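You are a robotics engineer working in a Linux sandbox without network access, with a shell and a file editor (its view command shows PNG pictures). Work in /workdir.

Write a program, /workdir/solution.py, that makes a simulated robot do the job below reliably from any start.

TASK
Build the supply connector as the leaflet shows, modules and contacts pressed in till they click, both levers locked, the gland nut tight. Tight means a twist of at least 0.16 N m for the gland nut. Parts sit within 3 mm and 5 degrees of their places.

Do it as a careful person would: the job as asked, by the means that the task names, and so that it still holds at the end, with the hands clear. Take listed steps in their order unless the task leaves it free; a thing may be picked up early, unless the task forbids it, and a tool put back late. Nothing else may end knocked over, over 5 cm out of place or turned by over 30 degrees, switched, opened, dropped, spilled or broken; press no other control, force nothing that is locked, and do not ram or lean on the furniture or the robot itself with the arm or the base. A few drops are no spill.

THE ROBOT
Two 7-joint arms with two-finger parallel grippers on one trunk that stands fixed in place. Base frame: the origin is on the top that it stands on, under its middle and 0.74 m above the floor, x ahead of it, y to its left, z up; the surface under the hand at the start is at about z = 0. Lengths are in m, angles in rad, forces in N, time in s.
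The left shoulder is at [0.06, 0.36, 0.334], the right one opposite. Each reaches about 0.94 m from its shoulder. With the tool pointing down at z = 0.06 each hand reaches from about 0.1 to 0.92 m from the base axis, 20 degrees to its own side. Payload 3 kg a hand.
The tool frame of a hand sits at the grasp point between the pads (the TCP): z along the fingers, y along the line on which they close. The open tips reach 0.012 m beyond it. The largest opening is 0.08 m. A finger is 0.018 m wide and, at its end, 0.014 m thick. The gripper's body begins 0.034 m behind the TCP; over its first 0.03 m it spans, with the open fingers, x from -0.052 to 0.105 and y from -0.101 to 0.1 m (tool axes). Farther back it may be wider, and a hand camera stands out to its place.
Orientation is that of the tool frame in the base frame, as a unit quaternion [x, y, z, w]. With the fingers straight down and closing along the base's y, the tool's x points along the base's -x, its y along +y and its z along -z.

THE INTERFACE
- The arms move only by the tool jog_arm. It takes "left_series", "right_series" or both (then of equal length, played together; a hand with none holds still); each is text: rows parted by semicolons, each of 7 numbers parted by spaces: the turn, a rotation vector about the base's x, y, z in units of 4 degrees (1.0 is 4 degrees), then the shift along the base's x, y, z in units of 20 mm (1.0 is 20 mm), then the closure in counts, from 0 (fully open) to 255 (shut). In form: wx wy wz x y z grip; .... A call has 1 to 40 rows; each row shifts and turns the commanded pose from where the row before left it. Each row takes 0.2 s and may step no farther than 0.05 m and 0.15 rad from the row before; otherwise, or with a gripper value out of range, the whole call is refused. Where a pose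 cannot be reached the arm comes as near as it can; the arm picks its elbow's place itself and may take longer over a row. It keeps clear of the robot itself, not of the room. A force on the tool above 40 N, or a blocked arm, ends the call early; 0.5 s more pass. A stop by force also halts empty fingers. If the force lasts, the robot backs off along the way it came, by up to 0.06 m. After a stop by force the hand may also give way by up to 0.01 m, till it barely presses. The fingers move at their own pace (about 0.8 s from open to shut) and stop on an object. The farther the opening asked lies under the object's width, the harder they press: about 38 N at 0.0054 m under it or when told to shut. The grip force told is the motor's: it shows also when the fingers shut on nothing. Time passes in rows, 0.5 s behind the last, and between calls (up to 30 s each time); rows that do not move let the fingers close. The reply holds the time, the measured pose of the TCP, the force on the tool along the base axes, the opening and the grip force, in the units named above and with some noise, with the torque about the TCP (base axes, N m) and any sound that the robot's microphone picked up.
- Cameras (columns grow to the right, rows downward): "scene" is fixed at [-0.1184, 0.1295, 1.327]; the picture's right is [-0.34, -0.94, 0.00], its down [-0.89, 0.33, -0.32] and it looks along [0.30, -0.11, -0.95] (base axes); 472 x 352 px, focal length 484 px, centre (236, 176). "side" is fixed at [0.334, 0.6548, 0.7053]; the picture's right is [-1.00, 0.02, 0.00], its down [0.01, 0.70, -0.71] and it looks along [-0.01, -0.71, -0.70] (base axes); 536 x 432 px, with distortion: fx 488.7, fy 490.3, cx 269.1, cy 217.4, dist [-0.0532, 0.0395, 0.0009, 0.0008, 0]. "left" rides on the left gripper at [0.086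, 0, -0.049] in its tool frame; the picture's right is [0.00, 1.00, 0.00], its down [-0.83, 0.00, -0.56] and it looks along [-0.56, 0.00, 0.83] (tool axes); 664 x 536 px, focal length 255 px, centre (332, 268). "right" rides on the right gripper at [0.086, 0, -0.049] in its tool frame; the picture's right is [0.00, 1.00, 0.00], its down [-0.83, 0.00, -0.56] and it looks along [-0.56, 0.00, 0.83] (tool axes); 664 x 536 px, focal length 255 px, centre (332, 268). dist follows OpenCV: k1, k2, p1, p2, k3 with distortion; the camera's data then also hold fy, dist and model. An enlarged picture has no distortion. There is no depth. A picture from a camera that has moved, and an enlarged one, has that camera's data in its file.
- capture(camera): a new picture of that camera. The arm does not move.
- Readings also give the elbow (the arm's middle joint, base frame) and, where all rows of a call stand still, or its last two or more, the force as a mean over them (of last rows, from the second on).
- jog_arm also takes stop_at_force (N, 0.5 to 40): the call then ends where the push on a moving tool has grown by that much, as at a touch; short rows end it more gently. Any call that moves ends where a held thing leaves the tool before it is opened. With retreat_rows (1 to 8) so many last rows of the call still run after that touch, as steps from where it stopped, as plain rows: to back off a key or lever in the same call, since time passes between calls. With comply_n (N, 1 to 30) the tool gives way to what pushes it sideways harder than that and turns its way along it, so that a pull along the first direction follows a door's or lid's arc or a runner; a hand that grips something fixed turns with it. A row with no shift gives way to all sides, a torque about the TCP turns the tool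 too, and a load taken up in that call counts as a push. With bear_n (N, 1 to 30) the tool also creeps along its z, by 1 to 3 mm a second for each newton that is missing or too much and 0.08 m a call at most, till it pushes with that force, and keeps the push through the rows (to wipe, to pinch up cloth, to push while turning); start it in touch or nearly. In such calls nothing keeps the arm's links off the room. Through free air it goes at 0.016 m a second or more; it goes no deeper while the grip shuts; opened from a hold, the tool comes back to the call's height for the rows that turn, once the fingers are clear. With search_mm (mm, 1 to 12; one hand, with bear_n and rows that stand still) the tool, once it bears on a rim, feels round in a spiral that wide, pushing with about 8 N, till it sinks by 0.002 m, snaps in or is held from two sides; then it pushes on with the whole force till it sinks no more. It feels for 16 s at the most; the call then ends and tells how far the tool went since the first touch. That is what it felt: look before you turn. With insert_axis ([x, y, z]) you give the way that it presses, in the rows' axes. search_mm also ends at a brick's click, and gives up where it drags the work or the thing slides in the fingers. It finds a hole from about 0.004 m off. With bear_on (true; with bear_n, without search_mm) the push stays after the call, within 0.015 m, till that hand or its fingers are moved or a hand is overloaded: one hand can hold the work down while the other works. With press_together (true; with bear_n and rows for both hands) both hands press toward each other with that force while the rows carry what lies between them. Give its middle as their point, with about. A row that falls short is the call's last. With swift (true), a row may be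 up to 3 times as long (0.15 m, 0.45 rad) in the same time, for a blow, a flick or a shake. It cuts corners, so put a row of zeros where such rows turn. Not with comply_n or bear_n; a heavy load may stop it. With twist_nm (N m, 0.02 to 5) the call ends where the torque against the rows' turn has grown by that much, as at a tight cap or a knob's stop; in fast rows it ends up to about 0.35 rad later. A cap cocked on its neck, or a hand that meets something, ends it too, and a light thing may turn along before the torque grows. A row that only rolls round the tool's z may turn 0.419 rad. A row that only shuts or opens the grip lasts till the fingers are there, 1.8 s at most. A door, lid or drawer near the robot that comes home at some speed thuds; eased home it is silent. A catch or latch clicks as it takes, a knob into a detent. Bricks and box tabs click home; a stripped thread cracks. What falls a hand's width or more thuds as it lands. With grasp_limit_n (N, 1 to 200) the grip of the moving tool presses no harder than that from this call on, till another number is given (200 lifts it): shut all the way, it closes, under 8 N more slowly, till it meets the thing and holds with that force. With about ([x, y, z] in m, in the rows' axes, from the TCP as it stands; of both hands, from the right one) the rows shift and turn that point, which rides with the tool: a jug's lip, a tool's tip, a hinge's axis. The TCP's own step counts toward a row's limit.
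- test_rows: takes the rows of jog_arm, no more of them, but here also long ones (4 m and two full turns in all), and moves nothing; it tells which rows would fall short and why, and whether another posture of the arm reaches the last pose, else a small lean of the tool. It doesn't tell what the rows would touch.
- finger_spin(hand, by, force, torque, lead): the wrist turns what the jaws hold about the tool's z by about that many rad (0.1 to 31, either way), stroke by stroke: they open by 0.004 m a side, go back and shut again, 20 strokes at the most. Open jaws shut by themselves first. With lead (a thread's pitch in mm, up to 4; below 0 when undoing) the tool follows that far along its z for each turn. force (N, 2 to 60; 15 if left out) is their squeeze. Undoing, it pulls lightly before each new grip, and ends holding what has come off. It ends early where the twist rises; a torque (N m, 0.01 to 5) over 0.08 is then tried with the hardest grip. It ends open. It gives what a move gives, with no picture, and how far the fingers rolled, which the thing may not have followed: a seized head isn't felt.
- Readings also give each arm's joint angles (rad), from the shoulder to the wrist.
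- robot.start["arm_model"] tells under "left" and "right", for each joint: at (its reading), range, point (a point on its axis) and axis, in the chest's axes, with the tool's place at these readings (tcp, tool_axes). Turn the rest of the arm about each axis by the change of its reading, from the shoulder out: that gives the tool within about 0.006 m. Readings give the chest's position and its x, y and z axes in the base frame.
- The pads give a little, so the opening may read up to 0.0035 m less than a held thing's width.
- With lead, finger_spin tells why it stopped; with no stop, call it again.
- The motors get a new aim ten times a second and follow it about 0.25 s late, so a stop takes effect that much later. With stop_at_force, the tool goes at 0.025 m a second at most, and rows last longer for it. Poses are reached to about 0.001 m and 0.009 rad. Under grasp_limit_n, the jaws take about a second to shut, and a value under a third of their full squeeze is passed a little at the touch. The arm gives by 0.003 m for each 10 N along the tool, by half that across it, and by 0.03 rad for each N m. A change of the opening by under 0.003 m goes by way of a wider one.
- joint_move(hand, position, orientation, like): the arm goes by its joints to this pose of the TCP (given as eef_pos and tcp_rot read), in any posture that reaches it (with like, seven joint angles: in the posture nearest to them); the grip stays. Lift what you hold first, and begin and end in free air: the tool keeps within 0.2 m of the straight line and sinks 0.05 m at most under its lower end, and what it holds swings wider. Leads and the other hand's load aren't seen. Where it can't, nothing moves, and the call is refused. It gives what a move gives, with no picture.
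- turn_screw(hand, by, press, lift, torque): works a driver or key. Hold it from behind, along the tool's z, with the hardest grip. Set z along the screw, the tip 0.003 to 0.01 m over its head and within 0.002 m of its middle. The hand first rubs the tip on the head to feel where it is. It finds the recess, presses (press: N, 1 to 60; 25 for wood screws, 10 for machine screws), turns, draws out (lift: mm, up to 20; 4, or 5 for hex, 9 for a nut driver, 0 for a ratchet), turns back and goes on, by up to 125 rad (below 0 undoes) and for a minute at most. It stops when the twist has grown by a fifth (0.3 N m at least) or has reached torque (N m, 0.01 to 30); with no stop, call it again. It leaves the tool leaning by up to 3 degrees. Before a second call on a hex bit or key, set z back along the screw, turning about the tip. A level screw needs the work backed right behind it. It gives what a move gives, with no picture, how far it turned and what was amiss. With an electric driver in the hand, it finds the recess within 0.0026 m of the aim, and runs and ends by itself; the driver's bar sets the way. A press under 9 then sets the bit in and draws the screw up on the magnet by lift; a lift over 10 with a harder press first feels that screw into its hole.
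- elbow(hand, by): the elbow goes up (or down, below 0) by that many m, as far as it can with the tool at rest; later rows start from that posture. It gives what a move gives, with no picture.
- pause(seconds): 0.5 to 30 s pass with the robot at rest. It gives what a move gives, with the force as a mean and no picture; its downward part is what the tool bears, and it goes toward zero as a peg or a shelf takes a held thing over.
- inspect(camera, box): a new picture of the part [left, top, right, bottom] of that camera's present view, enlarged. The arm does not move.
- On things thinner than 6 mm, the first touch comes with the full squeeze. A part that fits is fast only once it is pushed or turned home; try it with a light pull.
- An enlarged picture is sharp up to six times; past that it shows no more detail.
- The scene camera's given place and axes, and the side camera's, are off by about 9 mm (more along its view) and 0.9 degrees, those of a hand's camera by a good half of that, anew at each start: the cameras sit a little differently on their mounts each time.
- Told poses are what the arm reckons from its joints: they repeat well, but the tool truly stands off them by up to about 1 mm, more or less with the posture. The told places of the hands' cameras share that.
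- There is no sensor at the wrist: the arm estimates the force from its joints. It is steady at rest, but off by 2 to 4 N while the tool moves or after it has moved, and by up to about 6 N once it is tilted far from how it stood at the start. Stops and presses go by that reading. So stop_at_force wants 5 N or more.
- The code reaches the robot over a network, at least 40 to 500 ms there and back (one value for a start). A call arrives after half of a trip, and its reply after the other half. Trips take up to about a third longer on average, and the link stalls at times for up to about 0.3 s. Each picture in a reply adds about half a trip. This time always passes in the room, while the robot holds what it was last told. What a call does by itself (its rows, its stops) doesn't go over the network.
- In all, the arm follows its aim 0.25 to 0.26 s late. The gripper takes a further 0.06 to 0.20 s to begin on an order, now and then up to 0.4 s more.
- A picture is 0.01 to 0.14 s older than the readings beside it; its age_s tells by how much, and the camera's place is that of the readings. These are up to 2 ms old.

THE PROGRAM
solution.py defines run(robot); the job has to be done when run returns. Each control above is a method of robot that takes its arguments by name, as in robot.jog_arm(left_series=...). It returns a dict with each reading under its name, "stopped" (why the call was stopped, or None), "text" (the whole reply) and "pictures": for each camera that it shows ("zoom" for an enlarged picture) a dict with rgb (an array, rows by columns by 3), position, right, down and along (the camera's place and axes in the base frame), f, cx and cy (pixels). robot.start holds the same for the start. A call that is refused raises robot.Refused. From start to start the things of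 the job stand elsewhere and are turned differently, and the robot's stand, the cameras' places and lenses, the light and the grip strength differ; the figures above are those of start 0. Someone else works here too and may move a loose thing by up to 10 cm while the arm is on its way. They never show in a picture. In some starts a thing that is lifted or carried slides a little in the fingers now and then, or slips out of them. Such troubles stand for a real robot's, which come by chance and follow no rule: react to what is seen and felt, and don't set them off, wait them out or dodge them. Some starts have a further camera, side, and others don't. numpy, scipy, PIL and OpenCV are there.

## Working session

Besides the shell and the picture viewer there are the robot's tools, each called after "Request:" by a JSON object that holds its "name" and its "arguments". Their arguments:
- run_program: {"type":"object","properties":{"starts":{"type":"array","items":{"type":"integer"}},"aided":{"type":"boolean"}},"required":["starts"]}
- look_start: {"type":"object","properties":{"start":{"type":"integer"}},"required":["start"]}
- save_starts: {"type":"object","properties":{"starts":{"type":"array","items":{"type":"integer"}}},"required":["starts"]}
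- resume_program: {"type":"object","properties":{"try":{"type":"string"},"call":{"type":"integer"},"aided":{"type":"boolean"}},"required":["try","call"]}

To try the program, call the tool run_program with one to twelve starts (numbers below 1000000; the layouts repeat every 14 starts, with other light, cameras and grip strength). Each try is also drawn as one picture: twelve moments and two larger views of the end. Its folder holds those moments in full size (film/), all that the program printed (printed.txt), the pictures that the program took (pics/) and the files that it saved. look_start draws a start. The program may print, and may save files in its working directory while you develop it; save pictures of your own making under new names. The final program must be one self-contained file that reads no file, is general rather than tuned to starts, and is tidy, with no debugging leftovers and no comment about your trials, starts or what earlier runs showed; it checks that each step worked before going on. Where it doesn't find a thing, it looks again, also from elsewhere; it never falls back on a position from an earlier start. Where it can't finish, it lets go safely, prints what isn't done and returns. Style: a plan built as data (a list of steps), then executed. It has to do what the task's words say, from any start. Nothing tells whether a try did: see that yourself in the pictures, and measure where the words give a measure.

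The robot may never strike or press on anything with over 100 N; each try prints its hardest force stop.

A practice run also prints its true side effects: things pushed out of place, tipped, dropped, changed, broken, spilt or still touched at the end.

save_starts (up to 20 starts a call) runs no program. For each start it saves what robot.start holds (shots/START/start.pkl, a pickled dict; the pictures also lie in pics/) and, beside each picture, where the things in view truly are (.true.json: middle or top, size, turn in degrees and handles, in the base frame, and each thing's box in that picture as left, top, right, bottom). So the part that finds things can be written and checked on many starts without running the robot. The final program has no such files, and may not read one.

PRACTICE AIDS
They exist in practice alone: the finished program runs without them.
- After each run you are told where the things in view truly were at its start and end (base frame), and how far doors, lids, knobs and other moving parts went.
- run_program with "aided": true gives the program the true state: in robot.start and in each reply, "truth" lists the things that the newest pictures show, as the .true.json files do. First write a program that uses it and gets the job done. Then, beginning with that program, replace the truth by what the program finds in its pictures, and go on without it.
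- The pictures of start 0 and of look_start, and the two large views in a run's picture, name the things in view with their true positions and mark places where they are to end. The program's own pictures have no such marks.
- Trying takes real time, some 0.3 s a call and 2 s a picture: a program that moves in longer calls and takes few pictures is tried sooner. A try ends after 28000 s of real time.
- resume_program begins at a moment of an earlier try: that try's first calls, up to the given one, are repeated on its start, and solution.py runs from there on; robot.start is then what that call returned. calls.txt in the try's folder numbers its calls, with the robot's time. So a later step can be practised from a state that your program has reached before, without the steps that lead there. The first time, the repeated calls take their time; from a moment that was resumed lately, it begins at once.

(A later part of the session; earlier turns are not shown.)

```bash
cd /workdir; cat src/g_find.py src/g_survey.py
```

```text
# ---------------------------------------------------------- finding things

CORNERS = np.array(list(product((-1, 1), repeat=3)))


def edge_points(view):
    """Rays through the edges of a picture, each with a second ray one pixel along the edge, and their strengths."""
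    image = cv2.GaussianBlur(np.log(view.rgb.astype(np.float32) + 40), (0, 0), 1.1)
    dx, dy = (cv2.Sobel(image, cv2.CV_32F, *order) / 8 for order in ((1, 0), (0, 1)))
    channel = np.hypot(dx, dy).argmax(2)[..., None]
    dx, dy = (np.take_along_axis(change, channel, 2)[..., 0] for change in (dx, dy))
    faint = max(3 * np.median(np.hypot(dx, dy)), 0.008)
    rows, columns = np.nonzero(cv2.Canny(*((change * 20 / faint).astype(np.int16) for change in (dx, dy)), 16, 30,
                                         L2gradient=True))
    pixels, along = np.c_[columns, rows], np.c_[-dy[rows, columns], dx[rows, columns]]
    contrast = (along ** 2).sum(1)
    rays = view.rays(pixels)
    keep = rays[:, 2] < -0.3 * np.linalg.norm(rays, axis=1)
    tiles, tile_of = np.unique(pixels[keep] // 6, axis=0, return_inverse=True)
    through = view.rays(tiles * 6 + 2.5)
    ends = view.pose.p + through * (0.02 - view.pose.p[2]) / through[:, 2:]
    keep[keep] = ~view.blinds.hide(ends, view.pose.p)[tile_of.ravel()]
    step = along / np.abs(along).max(1, keepdims=True)
    return rays[keep], view.rays(pixels + step)[keep], (contrast / (contrast + (1.5 * faint) ** 2))[keep]


class EdgeMap:
    """For a patch of the bench: how many of some views see a level edge, by height, direction and place."""
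    DIRECTIONS = 12
    BORDER = 120    # cells round the patch
    RIM = 18        # cells by which a shape is tried beside a place

    def __init__(self, views, low, high, grain=1.5 * MM):
        self.grain, self.rise = grain, grain * 4 / 3
        self.low = np.array(low) - self.BORDER * grain
        self.size = np.ceil(np.subtract(high, low) / grain).astype(int) + 2 * self.BORDER
        coarse = np.mgrid[:self.size[0]:6, :self.size[1]:6].transpose(1, 2, 0) + 2.5
        places = np.dstack([self.low + coarse * grain, np.full(coarse.shape[:2], 0.02)]).reshape(-1, 3)
        cover, edges = np.zeros(len(places)), [np.zeros((0, 8))]
        for view in views:
            seen = view.holds(places) & (unit(view.pose.p - places)[:, 2] > 0.3)
            seen[seen] = ~view.blinds.hide(places[seen], view.pose.p)
            cover += seen
            rays, next_rays, strength = edge_points(view)
            slope = rays[:, :2] / rays[:, 2:]
            step = next_rays[:, :2] / next_rays[:, 2:] - slope
            edges.append(np.c_[np.tile(view.pose.p, (len(rays), 1)), slope, step, strength])
        self.edges = np.concatenate(edges)
        cover = cv2.resize(cover.reshape(coarse.shape[:2]), None, fx=6, fy=6)[:self.size[0], :self.size[1]]
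        self.cover = cover.astype(np.float32) + 0.1 * min(len(views), 5)
        self.layers = {}

    def forget(self, solids):
        """Drops the edges that are seen on some solids."""
        for eye in np.unique(self.edges[:, :3], axis=0):
            rows = np.flatnonzero((self.edges[:, :3] == eye).all(1))
            ends = np.c_[eye[:2] - self.edges[rows, 3:5] * eye[2], np.zeros(len(rows))]
            ends, end_of = np.unique(np.round(ends / MM) @ [1, 1j, 0], return_inverse=True)
            covered = solids.hide(np.c_[ends.real, ends.imag, 0 * ends.real] * MM, eye, -1.5 * MM)
            self.edges[rows[covered[end_of]], 7] = 0
        self.edges, self.layers = self.edges[self.edges[:, 7] > 0], {}

    def layer(self, number):
        if number not in self.layers:
            eye, slope, step, strength = np.split(self.edges, (3, 5, 7), axis=1)
            drop = number * self.rise - eye[:, 2:]
            cells = np.round((eye[:, :2] + slope * drop - self.low) / self.grain).astype(int)
            inside = ((cells >= 0) & (cells < self.size)).all(1)
            weight = (strength[:, 0] * np.linalg.norm(step * drop, axis=1) / self.grain)[inside]
            direction = np.arctan2(step[inside, 1], step[inside, 0]) / np.pi * self.DIRECTIONS
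            votes = np.zeros((self.DIRECTIONS, *self.size), np.float32)
            for offset in (-1, 0, 1):
                nearest = np.round(direction).astype(int) + offset
                share = np.minimum(weight, 1) * np.clip(1.5 - np.abs(direction - nearest), 0, 1)
                places = np.ravel_multi_index((nearest % self.DIRECTIONS, *cells[inside].T), votes.shape)
                np.add.at(votes.ravel(), places, share.astype(np.float32))
            blurred = np.array([cv2.GaussianBlur(plane, (0, 0), 0.7) for plane in votes]) / self.cover
            self.layers[number] = (np.sqrt(np.minimum(1.75 * blurred, 1)) * 255).astype(np.uint8)
        return self.layers[number]

    def scores(self, points, directions, window):
        """How well some pieces of edge, given as from the bench's origin, suit each place in a window of cells."""
        total = np.zeros([side.stop - side.start for side in window], np.uint16)
        corners = np.round(points[:, :2] / self.grain).astype(int) + [side.start for side in window]
        planes = np.round(directions / np.pi * self.DIRECTIONS).astype(int) % self.DIRECTIONS
        for (i, j), layer, plane in zip(corners.tolist(), np.round(points[:, 2] / self.rise).tolist(), planes):
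            total += self.layer(layer)[plane, i:i + total.shape[0], j:j + total.shape[1]]
        return total * np.float32(1 / 255 / len(points))

    def relief(self, solids):
        """The height of some solids at each place of the patch, in layers; -1 outside it."""
        relief = np.zeros(self.size, np.int32)
        hulls = [pose((polygon(1 / MM, 0, 12)[:, :1] + [Z, -Z] if is_round else CORNERS).reshape(-1, 3) * half)
                 for pose, half, is_round in solids.items]
        for hull in sorted(hulls, key=lambda hull: hull[:, 2].max()):
            cells = np.round((hull[:, :2] - self.low) / self.grain).astype(np.int32)[:, ::-1]
            if hull[:, 2].min() < 0.08:
                cv2.fillConvexPoly(relief, cv2.convexHull(cells.copy()), round(hull[:, 2].max() / self.rise))
        return np.pad(relief[self.BORDER:-self.BORDER, self.BORDER:-self.BORDER], self.BORDER, constant_values=-1)

    def floors(self, supports=Solids(), others=Solids(), reach=0.0, highest=0.0):
        """For each height that a thing may rest at, the cells that are within reach of such a floor."""
        relief, floors = self.relief(supports), {}
        free = self.relief(others) == 0
        for level in np.unique(relief[(relief >= 0) & (relief * self.rise <= highest)]):
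            allowed = free & (ndimage.maximum_filter(relief == level, 2 * round(reach / self.grain) + 1))
            if allowed.sum() > 30:
                floors[level * self.rise] = allowed
        return floors

    def candidates(self, shape, attitude, floors, count, sweep=np.pi):
        """The best places for a shape in an attitude, turned about the vertical by up to a sweep, with their scores.

        A place counts less if the shape fits beside it too, as it does along some longer edge.
        """
        best, which, poses = np.zeros(self.size, np.float32), np.zeros(self.size, int), []
        points, directions = seen_from_above(shape, resting(shape, attitude))
        if abs(attitude[2, 2]) > 0.99:
            sweep = min(sweep, np.pi / (shape.symmetry or 1000))
        yaws = np.linspace(-sweep, sweep, int(np.ceil(sweep * shape.radius / (1.2 * self.grain))), endpoint=False)
        aside = np.minimum(0.7 * np.ptp(points, axis=0) / self.grain, self.RIM - 1)[:2, None] * [X, Y]
        for height, allowed in floors.items():
            window = ndimage.find_objects(allowed.astype(np.uint8))[0]
            wider = tuple(slice(side.start - self.RIM, side.stop + self.RIM) for side in window)
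            start = resting(shape, attitude, height)
            for yaw in yaws:
                scores = self.scores(points @ rot(Z, yaw).T + height * Z, directions + yaw, wider)
                shifts = np.round(np.r_[[0 * X], aside, -aside] @ rot(Z, yaw).T).astype(int) + self.RIM
                own, *beside = (scores[i:i + len(scores) - 2 * self.RIM, j:j + scores.shape[1] - 2 * self.RIM]
                                for i, j, _ in shifts)
                scores = (own - 0.6 * np.maximum.reduce(beside)) * allowed[window]
                np.copyto(which[window], len(poses), where=scores > best[window])
                np.maximum(best[window], scores, out=best[window])
                poses.append(Pose(R=rot(Z, yaw)) * start)
        peaks = np.argwhere((best == ndimage.maximum_filter(best, 9)) & (best > 0))
        peaks = peaks[np.argsort(-best[tuple(peaks.T)])[:count]]
        return [(best[i, j], poses[which[i, j]].shifted([*self.low + np.array([i, j]) * self.grain, 0]))
                for i, j in peaks]


def seen_from_above(shape, pose, count=70):
    """Evenly spread points on those edges of a shape that show from above, and the directions of the edges there."""
    lines = pose(shape.lines(pose.inv()(10 * Z)))
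    span = lines[:, 1] - lines[:, 0]
    reach = np.cumsum(np.hypot(span[:, 0], span[:, 1]))
    marks = (np.arange(8 * count) + 0.5) * reach[-1] / (8 * count)
    line = np.searchsorted(reach, marks)
    points = lines[line, 1] - span[line] * ((reach[line] - marks) / np.hypot(*span[line, :2].T))[:, None]
    solids = shape.solids.placed(pose)
    hidden = sum(solids.hide(points + unit(eye) * 1.5 * MM, eye) for eye in CORNERS[1::2] * [3, 3, 10])
    shown = np.flatnonzero(hidden < 3)
    shown = shown[np.linspace(0, len(shown) - 1, min(count, int(reach[-1] / (2 * MM)))).astype(int)]
    return points[shown], np.arctan2(span[line[shown], 1], span[line[shown], 0])


def resting(shape, R, height=0.0):
    """The pose of a shape that is turned so, with its middle over the origin and its lowest point at a height."""
    middle = R @ shape.middle
    return Pose([-middle[0], -middle[1], height - shape.solids.placed(Pose(R=R)).lowest()], R)


def in_sight(view, points, solids):
    """Which of some points, close together, a view shows."""
    seen, middle = view.holds(points, 6), points.mean(0)
    if seen.any():
        screens = (solids + view.blinds).near_line(view.pose.p, middle, np.linalg.norm(points - middle, axis=1).max())
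        seen &= ~screens.hide(points + unit(view.pose.p - points) * 2 * MM, view.pose.p)
    return seen


def views_of(views, shape, pose, solids, count=6):
    """The views that show most of a shape, one from each place."""
    points, ranking = pose(shape.skin[::len(shape.skin) // 20 + 1]), {}
    for view in views:
        share = in_sight(view, points, solids).mean()
        worth, place = share ** 2 / view.pixel_size(points.mean(0)), tuple(np.round(view.pose.p / 0.02))
        if share > 0.3 and worth > ranking.get(place, (0,))[0]:
            ranking[place] = worth, view
    return [view for _, view in sorted(ranking.values(), key=lambda entry: -entry[0])[:count]]


def colour_at(views, points, solids):
    """The middling colour of some points, as logarithms of red, green and blue."""
    colours = [view.sample(view.project(points[in_sight(view, points, solids)])) for view in views]
    return np.log(np.median(np.concatenate(colours + [np.full((1, 3), 128)]), axis=0) + 5)


def redness(views, points, solids):
    red, green, _ = colour_at(views, points, solids)
    return red - green


def hole_likeness(views, pose, solids):
    """For each module, how like its holes the top of one at a pose looks (-1 to 1)."""
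    grid = np.mgrid[-13:13.1:0.5, -7:7.1:0.5].reshape(2, -1).T
    shifts = np.mgrid[-1.5:1.6:0.5, -1.5:1.6:0.5].reshape(2, -1).T
    patterns = np.array([np.clip(np.linalg.norm(grid[:, None] - hole_centres(*counts), axis=2).min(1) - bore + 0.5, 0, 1)
                         for *counts, bore in HOLES.values()])
    patterns = unit(patterns - patterns.mean(1, keepdims=True))
    top, scores = pose(np.dstack([grid + shifts[:, None], np.full((len(shifts), len(grid)), 36)]) * MM), []
    for view in views:
        if unit(view.pose.p - pose.p) @ pose.R[:, 2] > 0.4 and in_sight(view, top[len(top) // 2, ::17], solids).mean() > 0.9:
            shade = view.sample(view.project(top)).mean(2)
            scores.append((unit(shade - shade.mean(1, keepdims=True)) @ patterns.T).max(0))
    return dict(zip(HOLES, np.mean(scores or [np.zeros(len(HOLES))], axis=0)))


def weigh(views, shape, pose, ways, others):
    """Fits a shape to some views at once, then judges it in each by itself, as every camera is a little off."""
    pose = fit_shape(views, shape, pose, ways, others, 3 * MM, 2).pose
    fits = [fit_shape([view], shape, pose, freedom(view.pose.R.T[:2] * MM), others) for view in views]
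    amount = sum(fit.amount for fit in fits)
    return Fit(pose, sum(fit.share * fit.amount for fit in fits) / (amount + 10), amount)


def spot_fixture(views, shape, low, high, heights, grain):
    """The best fit of a large thing that faces the robot somewhere in a patch."""
    edge_map = EdgeMap(views, low, high, grain)
    floors = dict.fromkeys(heights, edge_map.floors()[0])
    ways = freedom([X * 3 * grain, Y * 3 * grain, Z * grain * (len(heights) > 1)], [Z * 3 * DEG])
    fits = [(score, fit_shape(views_of(views, shape, pose, Solids()), shape, pose, ways, finest=grain, guesses=2))
            for score, pose in edge_map.candidates(shape, np.eye(3), floors, 3, 35 * DEG)]
    return max(fits, key=lambda entry: entry[0] + entry[1].share, default=(0, Fit(Pose(), 0, 0)))[1]


# ------------------------------------------------------------------ survey

@dataclass
class Sort:
    """What there is of one kind on the bench."""
    names: tuple
    reach: float = 0.0      # how far from its middle the thing that bears it may be
    tumbles: tuple = ()     # how it may lie, if it doesn't stand
    needed: bool = True


ON_FACE, ON_SIDE, UPSIDE_DOWN = rot(X, 90 * DEG), rot(Y, 90 * DEG), rot(Y, 180 * DEG)
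SORTS = {
    "tray": Sort(("tray",), needed=False),
    "hood": Sort(("hood",), 0.04, (ON_SIDE,)),
    "frame": Sort(("frame",), 0.04, (ON_SIDE, UPSIDE_DOWN)),
    "gasket": Sort(("gasket",), 0.06),
    "rest": Sort(("rest",), 0.02, needed=False),
    "rack": Sort(("rack",), needed=False),
    "module": Sort(MODULES, 0.006, (ON_FACE, ON_SIDE)),
    "nut": Sort(("nut",), 0.006, (ON_SIDE, UPSIDE_DOWN)),
    "plug": Sort(("plug",), 0.004, (ON_FACE,)),
    "contact": Sort(("first contact", "second contact"), 0.004, tuple(rot(X, np.array([90, 30, 60, 150, 180]) * DEG))),
}
SUPPORTS = ("housing", "tray", "rack", "rest")
REST_HEIGHT = 10 * MM
# Logarithms of red over green, blue over green and brightness, each less the bench's own.
TINTS = {"beige module": (0, 0.07, 0.05), "blue module": (-0.45, 0.57, -0.35), "black module": (-0.05, 0.23, -1.23),
         "green module": (-0.61, -0.17, -0.46), "orange module": (0.43, -0.51, -0.37), "white module": (-0.03, 0.17, 0.21)}
SURE, WORTH_A_LOOK, PROVEN = 0.86, 0.58, 0.47
< truncated lines 258-279 >
...   cell.go_and_see(hand, point, eyes)
            return hand
        except Trouble:
            continue
    return None


def find_housing(cell):
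    shape = SHAPES["housing"]
    for y, bearing in ((0.01, 45), (-0.1, -45), (0.15, 180), (-0.25, 180)):
        point = np.array([0.27, y, 0])
        hand = take_station(cell, point, eyes_round(point, 0.45, bearing + np.array([-45, 0, 45]), (10, 20)))
        if hand:
            fit = spot_fixture([cell.look(hand)], shape, (0.1, -0.45), (0.45, 0.45), (-0.012, 0, 0.012), 3 * MM)
            DEBUG("housing", show(fit.pose), fit.share)
            if fit.share > 0.45:
                cell.set_housing(Pose(fit.pose.p * [1, 1, 0], fit.pose.R))
                return
    raise Trouble("the housing is not to be seen")


def housing_in(view, housing, others):
    """Where the housing seems to be in a close view from a camera that is not yet calibrated."""
    middle, ways = housing.pose.p[:2], freedom(np.eye(3) * 7 * MM, [Z * 2 * DEG])
    fits = [spot_fixture([view], housing.shape, middle - 0.04, middle + 0.04, height + np.array([-3, 0, 3]) * MM, 3 * MM)
            for height in np.array([-15, -6, 3, 12]) * MM]
    fits = [fit_shape([view], housing.shape, fit.pose, ways, others, 2 * MM, 2) for fit in fits]
    fits = [fit_shape([view], housing.shape, fit.pose, any_way(3 * MM, 1.5 * DEG), others) for fit in fits]
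    return max(fits, key=lambda fit: fit.share).pose


def calibrate(cell, hand):
    """Finds how a camera sits on its hand from four looks at the housing."""
    housing, side = cell.things["housing"], 1 if hand == "right" else -1
    others, views, poses = cell.solids([housing]), [], []
    for yaw, y in ((-60, -0.06), (-50, 0.06), (50, 0.06), (60, -0.06)):
        yaw, point = side * (yaw + 7 * cell.tries), housing.pose([0, side * y, 0.03])
        cell.go_and_see(hand, point, eyes_round(point, 0.21, 180 + yaw + np.array([-20, 0, 20]), (20, 30)),
                        (yaw + np.array([-20, 0, 20])) * DEG)
        views.append(cell.look(hand, housing.pose(cuboid(70, 145, (0, 50)))))
        poses.append(housing_in(views[-1], housing, others))
    mount, pose, error = fit_mount(views, poses, np.r_[outline(40, 100, 8)[:, 0], outline(23, 77, 48)[:, 0]])
    DEBUG("calib", hand, mount.p * 1e3, turn_of(mount.R) / DEG, show(pose), error * 1e3)
    if error > (0.6 + 0.2 * cell.tries) * MM:
        raise Trouble(f"the looks of the {hand} camera at the housing do not agree")
    cell.mounts[hand] = mount
    cell.set_housing(Pose(pose.p * [1, 1, 0], pose.R))


def scan(cell, stations, distance, slants, low, high, tile):
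    """Enlarged pictures of the tiles of a patch, from stations that are each a point and a bearing from it."""
    counts = np.ceil(np.subtract(high, low) / tile - 0.1).astype(int)
    size = np.subtract(high, low) / counts
    grid = np.array(list(product(np.linspace(-0.02, 1.02, 7), repeat=2)))
    tiles = [np.concatenate([np.c_[low + (grid + index) * size, np.full(len(grid), z)] for z in (0, 0.04)])
             for index in np.ndindex(*counts)]
    views = []
    for point, bearing in stations:
        hand = take_station(cell, point, eyes_round(point, distance, bearing + np.array([-20, 0, 20]), slants))
        if hand:
            lens = cell.lens(hand)
            for points in tiles:
                seen = in_sight(lens, points, Solids()) & (unit(lens.pose.p - points)[:, 2] > 0.6)
                if seen.mean() > 0.5:
                    views.append(cell.look(hand, points[seen]))
            if "leaflet" not in cell.things and np.cos(bearing * DEG) < 0:
                views.append(cell.look(hand))
    return views


def search_bench(cell, _, bearings):
    middle = cell.housing.p
    low, high = np.array([-0.035, middle[1] - 0.58]), np.array([middle[0] + 0.29, middle[1] + 0.58])
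    stations = [(middle + Y * y, bearings[k]) for side in (-1, 1)
                for y, k in ((0.14 * side, 0), (0.14 * side, 1), (0.42 * side, 1), (0.42 * side, 0))]
    views = scan(cell, stations, 0.42, (15, 23), low, high, 0.29)
    if "leaflet" not in cell.things:
        fit = spot_fixture(views, SHAPES["leaflet"], (0.48, middle[1] - 0.4), (0.75, middle[1] + 0.4), (0,), 4 * MM)
        DEBUG("leaflet", show(fit.pose), fit.share)
        if fit.share > 0.3:
            cell.things["leaflet"] = Thing("leaflet", "leaflet", Pose(fit.pose.p * [1, 1, 0], fit.pose.R), True)
    take_stock(cell, views, low, high)


def search_round(cell, point, bearings, tile=0.3):
    column = np.linspace(point * [1, 1, 0], point * [1, 1, 0] + Z * 0.14, 15)
    top = max([column[0], *column[cell.solids().distance(column) < 5 * MM]], key=lambda place: place[2])
    low, high = point[:2] - 0.15, point[:2] + 0.15
    views = scan(cell, [(top, bearing) for bearing in bearings], 0.3 - top[2] / 2, (18, 28), low, high, tile)
    take_stock(cell, views, low, high)


def search(cell, near=None):
    """Looks for the parts whose places aren't known, first round a point if there is one, and ever more widely."""
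    rounds = [(search_round, (180, 90, 0, -90))] * (near is not None) + [
        (search_bench, (180, 0)), (search_round, (135, 45, -45, -135), 0.15), (search_bench, (120, -60))]
    cell.searching = True
    for look, *manner in rounds:
        if missing(cell):
            look(cell, cell.housing.p if near is None else near, *manner)
    cell.searching = False


def take_stock(cell, views, low, high):
    """Finds the missing things in some views of a patch: first on open ground, then among the other things."""
    if not views:
        return
    for thing in list(cell.things.values()):
        if not thing.fitted and has_gone(cell, thing, views):
            del cell.things[thing.name]
    close_ups = []
    for anywhere in (False, True):
        edge_map, forgotten = EdgeMap(views, low, high), []
        for kind, sort in SORTS.items():
            lacking = sum(name not in cell.things for name in sort.names)
            if not lacking or not missing(cell) or (anywhere and not sort.needed):
                continue
            if not anywhere and sort.reach < 0.01:
                edge_map.forget(clutter(cell, forgotten))
            found = detect(cell, edge_map, views, kind, lacking, anywhere, close_ups)
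            edge_map.layers.clear()
            for name, sighting in christened(cell, kind, found):
                cell.things[name] = Thing(name, kind, right_way_round(cell, name, kind, sighting))
                DEBUG("FOUND", name, show(cell.things[name].pose), "%.2f" % sighting.score, anywhere)
        if not missing(cell):
            return


def has_gone(cell, thing, views):
    others = cell.solids([thing])
    views = views_of(views, thing.shape, thing.pose, others)
    return len(views) > 2 and weigh(views, thing.shape, thing.pose, on_the_level(2 * MM, 2 * DEG), others).share < 0.3


def clutter(cell, done):
    """Solids round the things whose edges could be taken for a small part's, but for those already done."""
    solids = Solids()
    for thing in cell.things.values():
        if thing.name == "housing" and thing.name not in done:
            solids += (block(29, 82.6, (0, 47)) + block((-54, -33), 66, (0, 10))).placed(thing.pose)
        elif thing.name not in (*done, "tray", "rack"):
            solids += thing.solids()
    done[:] = cell.things
    return solids


def detect(cell, edge_map, views, kind, count, anywhere, close_ups):
    """Up to so many sightings of a kind. Those that are doubtful or don't stand upright get a closer look."""
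    sort, shape, solids = SORTS[kind], SHAPES[kind], cell.solids()
    loose = [thing for thing in cell.things.values() if thing.kind not in SUPPORTS and not thing.fitted]
    floors = edge_map.floors(cell.solids(loose), sum((thing.solids() for thing in loose), FEET + STAND), sort.reach,
                             0.125 if anywhere else 0.013 * sort.needed)
    if kind == "gasket" and 0 in floors:
        floors[REST_HEIGHT] = floors[0]
    ways = on_the_level(3 * MM, min(10 * DEG, 4 * MM / shape.radius))

    def vetted(sighting):
        if kind == "gasket":
            ring = np.array(list(product((-26, 26), range(-80, 81, 5), [3]))) * MM
            sighting.score += 0.1 if redness(sighting.views, sighting.pose(ring), solids) > 0.35 else -0.3
        return sighting

    def sightings(attitude, number, handicap):
        for score, pose in edge_map.candidates(shape, attitude, floors, number):
            best = views_of(views, shape, pose, solids)
            fit = weigh(best, shape, pose, ways, solids)
            if solids.distance(fit.pose(shape.skin), 0.01).min() > -4 * MM:
                yield vetted(Sighting(fit.pose, score + fit.share - handicap, best))

    def apart(sighting, others):
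        return all(shape.solids.placed(other.pose).distance(sighting.pose(shape.skin)).min() > MM for other in others)

    ranking = list(sightings(np.eye(3), count + 2, 0))
    if sum(sighting.score > SURE for sighting in ranking) < count:
        ranking += [sighting for attitude in sort.tumbles for sighting in sightings(attitude, 4, 0.08)]
    found, most = [], len(close_ups) + count + 3
    for sighting in sorted(ranking, key=lambda sighting: -sighting.score):
        if len(found) == count or sighting.score < WORTH_A_LOOK or not apart(sighting, found):
            continue
        DEBUG("  cand", kind, show(sighting.pose), "%.2f" % sighting.score)
        if sighting.score > (SURE if sort.needed else 0.75) and sighting.pose.R[2, 2] > 0.99 and not anywhere:
            found.append(sighting)
        elif sort.needed:
            middle = sighting.pose(shape.middle)
            closer = [views for point, size, views in close_ups if np.linalg.norm(point - middle) + shape.radius < size]
            if not closer and len(close_ups) < most:
                closer = [close_views(cell, shape, sighting.pose)]
                close_ups.append((middle, shape.radius + 0.012, closer[0]))
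            for views in closer[:1]:
                better = vetted(examine(views, shape, sighting.pose, solids))
                found += [better] * bool(better.score > PROVEN and apart(better, found))
    return found


def look_alikes(shape, pose):
    """A pose and those in which the same box holds the shape another way round."""
    centre = Pose(shape.middle * Z)
    axes = [X] if shape.symmetry != 1 else [X, Y, Z]
    return [pose] + [pose * centre * Pose(R=rot(axis, np.pi)) * centre.inv() for axis in axes]


def close_views(cell, shape, pose):
    """Close pictures of a thing from three sides; if it lies, two of them show its ends."""
    point, views = pose(shape.middle), []
    lying = abs(pose.R[2, 2]) < 0.9
    bearings = np.arctan2(pose.R[1, 2], pose.R[0, 2]) / DEG + np.array([0, 90, 180]) if lying else (180, 60, -60)
    for bearing in bearings:
        for spread, slants in (((-15, 0, 15), (46,)), ((-40, -20, 0, 20, 40), (25, 36)))[not lying:]:
            hand = take_station(cell, point, eyes_round(point, 0.23 + shape.radius, np.add(bearing, spread), slants))
            if hand:
                views.append(cell.look(hand, point + CORNERS * (shape.radius + 0.012) * [1, 1, 0.5]))
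                break
    return views


def examine(views, shape, pose, solids):
    """Fits a thing, which may also lie askew, to some close pictures."""
    point = pose(shape.middle)
    starts = look_alikes(shape, pose) if shape is not SHAPES["module"] else [pose]
    spin = min(15 * DEG, 6 * MM / shape.radius)
    level = [weigh(views, shape, start, freedom(np.diag([4, 4, 2]) * MM, [Z * spin]), solids) for start in starts]
    starts = [fit.pose.turned(tip * spin, point) for fit in level for tip in (0 * X, X, -X, Y, -Y)]
    askew = [weigh(views, shape, start, any_way(4 * MM, spin), solids) for start in starts]
    level, askew = (max(fits, key=Fit.evidence) for fits in (level, askew))
    fit = askew if askew.share > level.share + 0.05 else level
    DEBUG("    examined", len(views), "level", show(level.pose), "%.2f" % level.share, "askew", show(askew.pose), "%.2f" % askew.share, int(fit.amount))
    return Sighting(fit.pose, fit.share, views)


def look_closely(cell, thing):
    """Finds from three sides how a part lies that may have moved a little."""
    views = close_views(cell, thing.shape, thing.pose)
    sighting = examine(views, thing.shape, thing.pose, cell.solids([thing]))
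    if sighting.score < 0.35:
        cell.lose(thing, "is not where it was")
    thing.pose = sighting.pose


def christened(cell, kind, sightings):
    """Pairs of a name and a sighting; modules are told apart by colour and by their holes."""
    if kind != "module" or not sightings:
        return zip((name for name in SORTS[kind].names if name not in cell.things), sightings)
    names = [name for name in MODULES if name not in cell.things or not cell.things[name].fitted]
    solids, costs = cell.solids(), []
    for sighting in sightings:
        points = sighting.pose(np.array(list(product(np.linspace(-15, 15, 9), (-9, -5, 0, 5, 9), np.arange(0, 37, 4)))) * MM)
        ring = polygon(70, 0, 60, sighting.pose.p[:2] / MM)[:, 0]
        ring = ring[(solids + FEET + STAND).distance(ring) > 6 * MM]
        top = points[points[:, 2] > points[:, 2].max() - 1.5 * MM]
        red, green, blue = colour_at(sighting.views, top, solids) - colour_at(sighting.views, ring, solids)
        tint = np.array([red - green, blue - green, (red + green + blue) / 3])
        holes = [hole_likeness(sighting.views, pose, solids) for pose in look_alikes(SHAPES[kind], sighting.pose)]
        costs.append([np.linalg.norm((tint - TINTS[name]) * [1, 1, 0.4]) + 0.1 * (name in cell.things)
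                      - 0.4 * max(likeness[name] for likeness in holes) for name in names])
        DEBUG("  tint", tint.round(2), np.round(costs[-1], 2))
    return [(names[column], sightings[row]) for row, column in zip(*linear_sum_assignment(costs))]


def right_way_round(cell, name, kind, sighting):
    """The pose of a sighted thing once a module's holes and the frame's red key have been heeded."""
    if kind not in ("module", "frame"):
        return sighting.pose
    shape, solids = SHAPES[name], cell.solids()
    ways = on_the_level(9 * MM, 2 * DEG) if kind == "frame" else on_the_level(2 * MM, 3 * DEG)
    fits = [weigh(sighting.views, shape, pose, ways, solids) for pose in look_alikes(shape, sighting.pose)]
    if kind == "frame":
        key = np.array(list(product((-15, -10, -5), (67.5, 70), (0, 9, 18)))) * MM
        bonuses = [min(redness(sighting.views, fit.pose(key), shape.solids.placed(fit.pose)), 0.5) for fit in fits]
    else:
        bonuses = [0.5 * hole_likeness(sighting.views, fit.pose, solids)[name] for fit in fits]
    merits = [fit.evidence() / max(fits[0].amount, 1) + bonus + 0.12 * (fit.pose.R[2, 2] > 0.9) for fit, bonus in zip(fits, bonuses)]
    DEBUG("  round", name, np.round(merits, 2), np.round(bonuses, 2))
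    return fits[int(np.argmax(merits))].pose
```

```bash
cd /workdir; cat w/col.py; cat src/z_plan.py; cat w/dev.py
```

```text
def truth_of(cell,name,near):
    key=name.split()[0] if 'module' in name else name.split()[-1]
    c=[t for t in DEV['truth'] if key in t['name'] and not any(k in t['name'] for k in('rest','rack')) and ('frame' in t['name'])==(key=='frame') and t['centre'] not in DEV.setdefault('taken',[])]
    if key=='contact': c=[t for t in c if all(np.linalg.norm(th.middle-t['centre'])>.006 for th in cell.things.values() if th.kind=='contact')]
    return min(c,key=lambda t:np.linalg.norm(np.subtract(t['centre'],near))) if c else None
def run(robot):
    p,a,b,q,t=min(ROWS,key=lambda r:abs(r[4]-robot.start['clock']))
    cell=restore(robot,p); rng=np.random.default_rng(int(t*10)); cases=[]
    for step in PLAN[a:b]:
        if step.action is not fit_part: continue
        name,host,seat=step.arguments
        try:
            thing=cell.things[name]; hp=cell.housing*Pose(Z*{'housing':0,'frame':.04,'black module':.043,'hood':.0}[host])
            seatp=hp*seat if host!='hood' else cell.housing*Pose(Z*.06)
            up=seatp.shifted(Z*0.045); goals=Goals([pp for pp in twins(thing,up)],np.zeros(len(twins(thing,up))),0.01)
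            pick=plan_pick(cell,thing,goals)
            if not pick: print('no pick',name); continue
            take(cell,thing,pick); hand=pick.hand
            d=unit((thing.middle-up.p)*[1,1,0]); off=d*rng.uniform(0.02,0.11)+Z*0.012
            deliver(cell,hand,Goals([pp.shifted(off) for pp in goals.poses],goals.surcharges,0.005))
            load=cell.loads[hand]; g=round(255*(1-min(load[0].width+0.008,0.08)/0.08)); row='0 0 0 %.3f %.3f %.3f %d'; v=-d*0.4
            start=cell.tool(hand)*load[1]
            cell.ask('jog_arm',**{hand+'_series':';'.join([row%(*v,255),row%(*v,g),row%(0,0,0,g),row%(0,0,0,g)])},grasp_limit_n=200)
            cell.ask('pause',seconds=1.5); cell.aims[hand]=cell.tool(hand); cell.openings[hand]=cell.opening(hand)
            try: cell.lose(thing,'')
            except Lost: pass
            recover(cell); cell.searching=True; point=cell.last_seen
            column = np.linspace(point * [1, 1, 0], point * [1, 1, 0] + Z * 0.14, 15)
            top = max([column[0], *column[cell.solids().distance(column) < 5 * MM]], key=lambda place: place[2])
            low, high = point[:2] - 0.15, point[:2] + 0.15; tr=None; views=[]
            for bearing in (180,90,0,-90):
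                views+=scan(cell,[(top,bearing)],0.3-top[2]/2,(18,28),low,high,0.3); tr=truth_of(cell,name,point) or tr
            close=[]
            if tr:
                DEV['taken'].append(tr['centre']); close=close_views(cell,thing.shape,Pose(np.array(tr['centre'])-thing.shape.middle))
            cell.searching=False
            cases.append(dict(name=name,kind=thing.kind,start=start.p,wide=[v.id for v in views],close=[v.id for v in close],low=low,high=high,truth=tr))
            print('CASE',name,(start.p*1e3).round(),tr and (tr['centre'],tr.get('tilt'),tr.get('foot_top_z')),file=DEV['real']); pickle.dump(cases,open('cases.pkl','wb'))
        except (Trouble,KeyError) as e:
            print('skip',name,e); recover(cell)


# ---------------------------------------------------------------- the plan

@dataclass
class Step:
    title: str
    action: object
    arguments: tuple = ()
    tries: int = 7


def raise_hands(cell):
    for hand in HANDS:
        rise(cell, hand, max(0.36 - cell.tool(hand).p[2], 0))


def survey(cell):
    search(cell)
    if missing(cell):
        print("Not seen so far:", ", ".join(missing(cell)))


NUT_SEAT = Pose(Z * 72.4 * MM)
PLAN = [
    Step("raising the hands", raise_hands),
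    Step("finding the housing", find_housing, tries=2),
    *[Step(f"calibrating the {hand} camera", calibrate, (hand,), 5) for hand in HANDS],
    Step("finding the parts", survey, tries=2),
    Step("the frame in the housing", fit_part, ("frame", "housing", Pose(Z * 40 * MM))),
    *[Step(f"the {name} in the frame", fit_part, (name, "frame", Pose([0, (2.5 - k) * POCKET_PITCH, 3 * MM])))
      for k, name in enumerate(MODULES)],
    *[Step(f"the {name} in the black module", fit_part, (name, "black module", Pose([side * HOLE_OFFSET, 0, 20 * MM])))
      for name, side in zip(SORTS["contact"].names, (1, -1))],
    Step("the gasket on the housing", fit_part, ("gasket", "housing", Pose(Z * 36 * MM))),
    Step("the hood on the housing", fit_part, ("hood", "housing", Pose(Z * 42 * MM))),
    *[Step(f"locking the {name}", lock_lever, (name,), 6) for name in LEVERS],
    Step("the plug in the hood", fit_part, ("plug", "hood", Pose(Z * 66 * MM))),
    Step("the nut on the hood", fit_part, ("nut", "hood", NUT_SEAT)),
    Step("tightening the nut", tighten_nut, (NUT_SEAT, 68 * MM, 0.3), 4),
]


def recover(cell):
    """After a failed try: lifts the hands clear and puts down what they hold."""
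    for hand in HANDS:
        if cell.loads[hand] and cell.loads[hand][0].gives and cell.opening(hand) > 0.054:
            set_down_blindly(cell, hand)    # round the modules the gasket springs back, and slips if it is drawn off
        for _ in range(3):
            try:
                if cell.tool(hand).p[2] < 0.19:
                    rise(cell, hand, min(0.19 - cell.tool(hand).p[2], 0.05))
                if cell.loads[hand]:
                    put_down(cell, hand)
                break
            except (Trouble, cell.robot.Refused) as trouble:
                print(f"While clearing the {hand} hand: {trouble}")
        if cell.loads[hand]:
            set_down_blindly(cell, hand)


def set_down_blindly(cell, hand):
    """Lowers the held part until it touches whatever is under it, and lets it go."""
    thing = cell.loads[hand][0]
    try:
        cell.jog(hand, [cell.tool(hand).shifted(-Z * cell.tool(hand).p[2])], 0.025, stop_at_force=6)
        let_go(cell, hand)
        cell.lose(thing, "was set down out of place")
    except Lost as lost:
        print(lost)


def carry_out(cell, step):
    cell.grasps_used = []
    for cell.tries in range(step.tries):
        cell.failed_grasps = list(cell.grasps_used)
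        DEBUG("=====", step.title, cell.tries, checkpoint(cell, step))
        try:
            step.action(cell, *step.arguments)
            return True
        except (Trouble, cell.robot.Refused, ValueError, LookupError) as trouble:
            DEBUG("" if isinstance(trouble, (Trouble, cell.robot.Refused)) else "BUG " + traceback.format_exc())
            print(f"Trouble with {step.title}: {trouble}")
            recover(cell)
    return False


def withdraw(cell):
    for hand in HANDS:
        try:
            cell.rest(hand)
        except Trouble as trouble:
            print(f"The {hand} arm stays where it is: {trouble}")


def execute(cell, plan):
    for number, step in enumerate(plan):
        if not carry_out(cell, step):
            print("Not done:", "; ".join(left.title for left in plan[number:]))
            break
    else:
        print("The connector is built.")
    withdraw(cell)


def run(robot):
    execute(Cell(robot), PLAN)


# ===== development hooks =====
import pickle, time, traceback, sys
np.set_printoptions(precision=4,suppress=True,linewidth=200)
def short(r): return ' | '.join(l for l in r['text'].split('\n') if not l.startswith(('left_','right_','chest','clock','left joints allow','right joints allow')))
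def show(P): return '%s yaw %.2f tilt %.2f'%(np.round(P.p*1e3,2),np.arctan2(P.R[1,0],P.R[0,0])/DEG,np.arccos(np.clip(P.R[2,2],-1,1))/DEG)
DEBUG=print
DEV=dict(n=0,calls=0,log=open('calls.log','w'),tag='',truth={})
def gaps(cell,h,q):
    c=arm_spheres(link_frames(h,q)); T=tool_frames(h,q); o=HANDS[1-HANDS.index(h)]; oc=arm_spheres(link_frames(o,cell.joints(o)))
    f=lambda a:'%d@%d'%(a.min()*1e3,a.argmin()); out=''
    for nm,S in (('feet',FEET),('stand',STAND)):
        d=S.distance(c)-LINK_RADII
        out+=' %s links %s hand %s'%(nm,[f(d[:,LINK_OF==k].min(1)) for k in range(2,6)],f((S.distance(carried(HAND_SPHERES,*T))-HAND_SPHERES[:,3]).min(1)))
    g=lambda i,j:f(sphere_gap(c[:,LINK_OF==i],LINK_RADII[LINK_OF==i],c[:,LINK_OF==j],LINK_RADII[LINK_OF==j]))
    return out+' other '+f(sphere_gap(c[:,LINK_OF>0],LINK_RADII[LINK_OF>0],oc,LINK_RADII))+' self %s'%{(i,j):g(i,j) for i,j in ((0,5),(0,6),(1,4),(1,5),(1,6),(2,6),(4,6))}+' room '+f(joint_room(q))
_ask=Cell.ask
def ask(self,control,**k):
    DEV['calls']+=1
    h=k.get('hand') or k.get('camera') or ('left' if 'left_series' in k else 'right')
    try: r=_ask(self,control,**k)
    except Exception as e:
        print('EXC',DEV['calls'],control,e,file=DEV['log'],flush=True); DEV['calls']-=1
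        if control=='joint_move': print('EXC from',self.joints(h).tolist(),'to',np.round(k['like'],3).tolist(),gaps(self,h,np.linspace(self.joints(h),k['like'],30)),file=DEV['log'],flush=True)
        raise
    o={a:(len(b.split(';')) if a.endswith('series') else b) for a,b in k.items() if a not in('position','orientation','like','hand','camera')}
    if h in HANDS:
        print(DEV['calls'],'t=%.1f'%r['clock'],control,h,o,'p',np.round(self.tool(h).p*1e3,1),'F',r[h+'_contact_force'],'open %.1f'%(r[h+'_opening']*1e3),'g',r[h+'_grasp_force'],('q %s drift %.2f'%(r[h+'_joint angles'],np.abs(self.joints(h)-k['like']).max()) if control=='joint_move' else ''),'' if control in('inspect','capture') else short(r),file=DEV['log'],flush=True)
    if r.get('truth'): DEV['truth']=r['truth']
    return r
Cell.ask=ask
_look=Cell.look
def look(self,hand,box=None):
    v=_look(self,hand,box); DEV['n']+=1; v.id=DEV['n']
    pic=self.now['pictures'][hand if box is None else 'zoom']
    pickle.dump(dict(png=cv2.imencode('.png',v.rgb)[1],pic={a:b for a,b in pic.items() if a!='rgb'},hand=hand,mount=(self.mounts[hand].p,self.mounts[hand].R),
        blinds=[(p.p,p.R,h,r) for p,h,r in v.blinds.items],tool=(self.tool(hand).p,self.tool(hand).R),opening=self.opening(hand),call=DEV['calls'],truth=self.now.get('truth'),
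        things={n:(t.kind,t.pose.p,t.pose.R,t.fitted) for n,t in self.things.items()},
        load=self.loads[hand] and (self.loads[hand][0].name,self.loads[hand][1].p,self.loads[hand][1].R),caller=[f.name for f in traceback.extract_stack()[-5:-1]]),open('v%03d.pkl'%DEV['n'],'wb'))
    print('     view',DEV['n'],file=DEV['log'],flush=True)
    return v
Cell.look=look
def dump(cell,tag):
    d={k:v for k,v in cell.__dict__.items() if k not in('robot','now')}
    def enc(x):
        if isinstance(x,Pose): return ('Pose',x.p,x.R)
        if isinstance(x,Thing): return ('Thing',{k:enc(v) for k,v in x.__dict__.items()})
        if isinstance(x,dict): return {k:enc(v) for k,v in x.items()}
        if isinstance(x,tuple): return ('tuple',[enc(v) for v in x])
        return x
    pickle.dump((enc(d),DEV['calls'],DEV['n'],{k:v for k,v in cell.now.items() if k!='pictures'},cell.robot.start['pictures']),open(f's{tag}.pkl','wb')); _print('STATE',tag,'call',DEV['calls'])
def restore(robot,path):
    d,DEV['calls'],DEV['n'],now,pics=pickle.load(open(path,'rb'))
    def dec(x):
        if isinstance(x,dict): return {k:dec(v) for k,v in x.items()}
        if isinstance(x,tuple):
            if x[0]=='Pose': return Pose(x[1],x[2])
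            if x[0]=='Thing': return Thing(**dec(x[1]))
            return tuple(dec(v) for v in x[1])
        return x
    robot.start.update({**now,**robot.start,'pictures':pics})
    cell=Cell(robot); cell.__dict__.update(dec(d))
    for h,l in cell.loads.items():
        if l: cell.loads[h]=cell.things[l[0].name],l[1]
    return cell
def from_truth(cell,robot):
    LAY=pickle.load(open('/workdir/w/layouts.pkl','rb'))
    for k,L in LAY.items():
        c=[t['centre'] for t in robot.start['truth'] if t['name']=='connector leaflet'][0]
        a,p,R=L['leaflet']
        if np.linalg.norm((p+R@[.0965,0,0]-c)[:2])<.003: break
    print('layout',k)
    for n,(a,p,R) in L.items():
        n={'contact':'first contact','contact2':'second contact'}.get(n,n); cell.things[n]=Thing(n,a,Pose(p,R),a in('housing','leaflet'))
    cell.searching=False; cell.set_housing(cell.housing)
def checkpoint(cell,step):
    n=[s.title for s in PLAN].index(step.title)
    dump(cell,'%d_%d'%(n,cell.tries)); import resource; return 'step %d cpu %d rss %d'%(n,time.process_time(),resource.getrusage(0).ru_maxrss/1024)
_print=print
def print(*a,**k):
    _print(*a,**k)
    if 'file' not in k and 'real' in DEV and str(a[0]).startswith(('Trouble','Not ','The ','While','Putting')): _print(*[str(x)[:150] for x in a],file=DEV['real'])
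DEBUG=_print
```

Request:
{"name": "resume_program", "arguments": {"try": "053_start100", "call": 165, "aided": true}}

```text
start 100: the program ran to its end; ended at 791 s after 278 calls; force stops 0; side effects: none; picture: runs/058_start100/film.png
truly, at the start (base frame, m): module frame middle [0.368, 0.004, 0.009], turned 89.0 degrees; red gasket middle [0.277, -0.366, 0.013], turned -96.0 degrees; connector hood middle [0.426, -0.464, 0.04], turned 149.0 degrees; blue gland plug middle [0.151, -0.23, 0.012], turned 119.0 degrees; beige signal module middle [0.07, -0.058, 0.018], turned 19.0 degrees; blue air module middle [0.042, 0.129, 0.018], turned 60.0 degrees; black power module middle [0.248, 0.132, 0.022], turned -81.0 degrees; green data module middle [0.334, 0.137, 0.022], turned -60.0 degrees; orange motor module middle [0.304, 0.342, 0.018], turned -170.0 degrees; white coax module middle [0.151, 0.235, 0.018], turned 136.0 degrees; power contact middle [0.433, 0.159, 0.017], turned 3.0 degrees; power contact middle [0.441, -0.105, 0.017], turned 41.0 degrees; gland nut middle [0.253, -0.55, 0.013], turned -73.0 degrees; connector leaflet middle [0.61, -0.064, 0.133], turned -98.0 degrees; gasket rest middle [0.277, -0.366, 0.005], turned -96.0 degrees; contact rack middle [0.37, -0.165, 0.009], turned -90.0 degrees
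truly, at the end (base frame, m): module frame middle [0.256, -0.076, 0.049], turned -90.0 degrees; red gasket middle [0.255, -0.126, 0.059], turned -89.0 degrees; connector hood middle [0.385, -0.517, 0.031], turned 148.0 degrees; blue gland plug middle [0.172, -0.142, 0.012], turned 29.0 degrees; beige signal module middle [0.256, -0.028, 0.061], turned 90.0 degrees; blue air module middle [0.256, -0.049, 0.061], turned 90.0 degrees; black power module middle [0.288, 0.106, 0.018], turned 94.0 degrees; green data module middle [0.252, -0.07, 0.066], turned -90.0 degrees; orange motor module middle [0.258, 0.016, 0.028], turned -91.0 degrees; white coax module middle [0.128, 0.202, 0.015], turned 125.0 degrees; power contact middle [0.366, -0.028, 0.006], turned 77.0 degrees; power contact middle [0.3, -0.069, 0.016], turned -24.0 degrees; gland nut middle [0.253, -0.55, 0.013], turned -73.0 degrees; gasket rest middle [0.278, -0.366, 0.005], turned -96.0 degrees; right locking lever middle [0.255, -0.183, 0.027], turned to 48.0 degrees (shut 0.0, open 48.0); contact rack middle [0.37, -0.165, 0.009], turned -90.0 degrees
truly, parts that move: left locking lever turns from 0 (shut) to 48 (open) degrees: 48 at the start, 48 to 48 on the way, 48 at the end; right locking lever turns from 0 (shut) to 48 (open) degrees: 48 at the start, 48 to 48 on the way, 48 at the end
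CASE black module [252.   1. 105.] ([0.289, 0.107, 0.018], 71, [0.004, 0.033])
CASE green module [266. -57. 105.] ([0.252, -0.07, 0.066], 36, [0.042, 0.089])
CASE orange module [265. -18. 104.] ([0.258, 0.016, 0.028], 180, [0.01, 0.046])
CASE first contact [300. -28. 125.] ([0.366, -0.028, 0.006], 90, [-0.002, 0.013])
CASE second contact [308. -89. 125.] ([0.3, -0.069, 0.016], 90, [0.009, 0.023])
CASE gasket [ 259. -134.   98.] ([0.255, -0.126, 0.059], 17, [0.031, 0.087])
While clearing the right hand: the hood slipped out of the fingers
CASE plug [ 205. -152.  122.] ([0.172, -0.142, 0.012], 180, [0.0, 0.024])
```

Request:
{"name": "resume_program", "arguments": {"try": "053_start106", "call": 233, "aided": true}}

```text
start 106: the program ran to its end; ended at 872 s after 265 calls; force stops 0; side effects: none; picture: runs/059_start106/film.png
truly, at the start (base frame, m): module frame middle [0.381, 0.079, 0.009], turned -89.0 degrees; red gasket middle [0.269, -0.274, 0.013], turned -85.0 degrees; connector hood middle [0.268, -0.537, 0.04], turned 175.0 degrees; blue gland plug middle [0.362, -0.306, 0.012], turned 22.0 degrees; beige signal module middle [0.241, 0.173, 0.022], turned 41.0 degrees; blue air module middle [0.171, 0.034, 0.018], turned 119.0 degrees; black power module middle [0.369, 0.26, 0.018], turned -86.0 degrees; green data module middle [0.196, 0.239, 0.022], turned 107.0 degrees; orange motor module middle [0.12, 0.061, 0.018], turned 83.0 degrees; white coax module middle [0.466, 0.335, 0.018], turned -60.0 degrees; power contact middle [0.03, -0.162, 0.017], turned 75.0 degrees; power contact middle [0.367, -0.212, 0.017], turned 159.0 degrees; gland nut middle [0.344, -0.386, 0.013], turned -81.0 degrees; connector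 leaflet middle [0.611, -0.131, 0.133], turned -107.0 degrees; contact rack middle [0.37, -0.115, 0.009], turned -90.0 degrees; gasket rest middle [0.269, -0.274, 0.005], turned -85.0 degrees
truly, at the end (base frame, m): module frame middle [0.254, -0.025, 0.049], turned -90.0 degrees; red gasket middle [0.257, -0.056, 0.061], turned -91.0 degrees; connector hood middle [0.304, -0.143, 0.07], turned -60.0 degrees; blue gland plug middle [0.439, 0.024, 0.009], turned 79.0 degrees; beige signal module middle [0.255, 0.022, 0.061], turned 90.0 degrees; blue air module middle [0.255, 0.002, 0.061], turned 90.0 degrees; black power module middle [0.255, -0.019, 0.061], turned -91.0 degrees; green data module middle [0.254, -0.039, 0.061], turned -91.0 degrees; orange motor module middle [0.164, -0.121, 0.009], turned 60.0 degrees; white coax module middle [0.394, 0.049, 0.009], turned -98.0 degrees; power contact middle [0.191, -0.051, 0.012], turned 28.0 degrees; power contact middle [0.254, -0.06, 0.054], turned 133.0 degrees; gland nut middle [0.504, -0.059, 0.013], turned -34.0 degrees; connector leaflet middle [0.611, -0.131, 0.133], turned -107.0 degrees; contact rack middle [0.37, -0.115, 0.009], turned -90.0 degrees; right locking lever middle [0.255, -0.133, 0.027], turned to 48.0 degrees (shut 0.0, open 48.0)
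truly, parts that move: left locking lever turns from 0 (shut) to 48 (open) degrees: 48 at the start, 48 to 48 on the way, 48 at the end; right locking lever turns from 0 (shut) to 48 (open) degrees: 48 at the start, 48 to 48 on the way, 48 at the end
CASE orange module [221. -31. 105.] ([0.164, -0.121, 0.009], 90, [0.0, 0.018])
CASE white module [297.   1. 105.] ([0.394, 0.049, 0.009], 90, [0.0, 0.018])
CASE first contact [221. -54. 125.] ([0.191, -0.051, 0.012], 118, [-0.002, 0.027])
CASE second contact [272. -67. 125.] ([0.264, -0.056, 0.06], 0, [0.043, 0.077])
CASE gasket [257. -68.  99.] ([0.255, -0.055, 0.058], 18, [0.03, 0.086])
CASE hood [ 256. -114.  104.] ([0.259, -0.17, 0.067], 21, [0.0, 0.134])
CASE plug [281. -94. 123.] ([0.4, -0.04, 0.009], 90, [0.0, 0.019])
CASE nut [269. -86. 122.] ([0.504, -0.059, 0.013], 0, [0.0, 0.026])
```

Request:
{"name": "resume_program", "arguments": {"try": "053_start109", "call": 77, "aided": true}}

```text
start 109: the program ran to its end; ended at 741 s after 375 calls; force stops 0; side effects: none; picture: runs/060_start109/film.png
truly, at the start (base frame, m): module frame middle [0.136, -0.045, 0.009], turned 103.0 degrees; red gasket middle [0.221, -0.352, 0.013], turned -86.0 degrees; connector hood middle [0.409, -0.365, 0.04], turned -170.0 degrees; blue gland plug middle [0.303, -0.498, 0.012], turned -19.0 degrees; beige signal module middle [0.384, 0.171, 0.018], turned -48.0 degrees; blue air module middle [0.087, 0.149, 0.018], turned -37.0 degrees; black power module middle [0.147, 0.195, 0.018], turned 0.0 degrees; green data module middle [0.421, 0.297, 0.018], turned 6.0 degrees; orange motor module middle [0.438, -0.052, 0.018], turned 127.0 degrees; white coax module middle [0.211, 0.162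, 0.022], turned -144.0 degrees; power contact middle [0.338, 0.051, 0.017], turned 164.0 degrees; power contact middle [0.42, -0.159, 0.017], turned -18.0 degrees; gland nut middle [0.431, -0.552, 0.013], turned -94.0 degrees; connector leaflet middle [0.589, -0.061, 0.133], turned -91.0 degrees; gasket rest middle [0.221, -0.352, 0.005], turned -86.0 degrees; contact rack middle [0.37, -0.165, 0.009], turned -90.0 degrees
truly, at the end (base frame, m): module frame middle [0.076, -0.065, 0.009], turned -84.0 degrees; red gasket middle [0.323, -0.125, 0.025], turned 72.0 degrees; connector hood middle [0.437, -0.146, 0.031], turned -62.0 degrees; blue gland plug middle [0.207, -0.491, 0.012], turned 3.0 degrees; beige signal module middle [0.329, 0.005, 0.014], turned 180.0 degrees; blue air module middle [0.072, -0.006, 0.033], turned -87.0 degrees; black power module middle [0.496, -0.153, 0.025], turned 179.0 degrees; green data module middle [0.329, -0.035, 0.014], turned 0.0 degrees; orange motor module middle [0.117, -0.063, 0.009], turned -145.0 degrees; white coax module middle [0.478, -0.069, 0.015], turned -86.0 degrees; power contact middle [0.344, 0.051, 0.006], turned 90.0 degrees; power contact middle [0.485, -0.159, 0.005], turned -4.0 degrees; gland nut middle [0.337, -0.089, 0.018], turned -54.0 degrees; contact rack middle [0.37, -0.165, 0.009], turned -90.0 degrees; right locking lever middle [0.255, -0.183, 0.027], turned to 48.0 degrees (shut 0.0, open 48.0); connector leaflet middle [0.593, -0.061, 0.133], turned -91.0 degrees
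truly, parts that move: left locking lever turns from 0 (shut) to 48 (open) degrees: 48 at the start, 48 to 48 on the way, 48 at the end; right locking lever turns from 0 (shut) to 48 (open) degrees: 48 at the start, 48 to 48 on the way, 48 at the end
CASE frame [174. -56. 102.] ([0.077, -0.065, 0.009], 0, [0.0, 0.018])
CASE beige module [297.  37. 105.] ([0.329, 0.005, 0.014], 90, [0.0, 0.028])
CASE blue module [204.  13. 105.] ([0.072, -0.006, 0.033], 90, [0.018, 0.048])
CASE black module [232. -13. 105.] ([0.421, -0.135, 0.018], 180, [0.0, 0.036])
CASE green module [265. -69. 105.] ([0.329, -0.042, 0.014], 90, [0.0, 0.029])
CASE orange module [ 286. -101.  105.] ([0.251, -0.104, 0.059], 73, [0.04, 0.079])
CASE white module [250. -96. 105.] ([0.431, -0.083, 0.015], 90, [0.0, 0.03])
CASE gasket [ 253. -110.   98.] ([0.313, -0.124, 0.03], 25, [0.012, 0.047])
CASE hood [ 284. -133.  104.] ([0.437, -0.146, 0.033], 106, [-0.011, 0.077])
CASE nut [ 268. -113.  122.] ([0.337, -0.089, 0.018], 100, [-0.01, 0.046])
```

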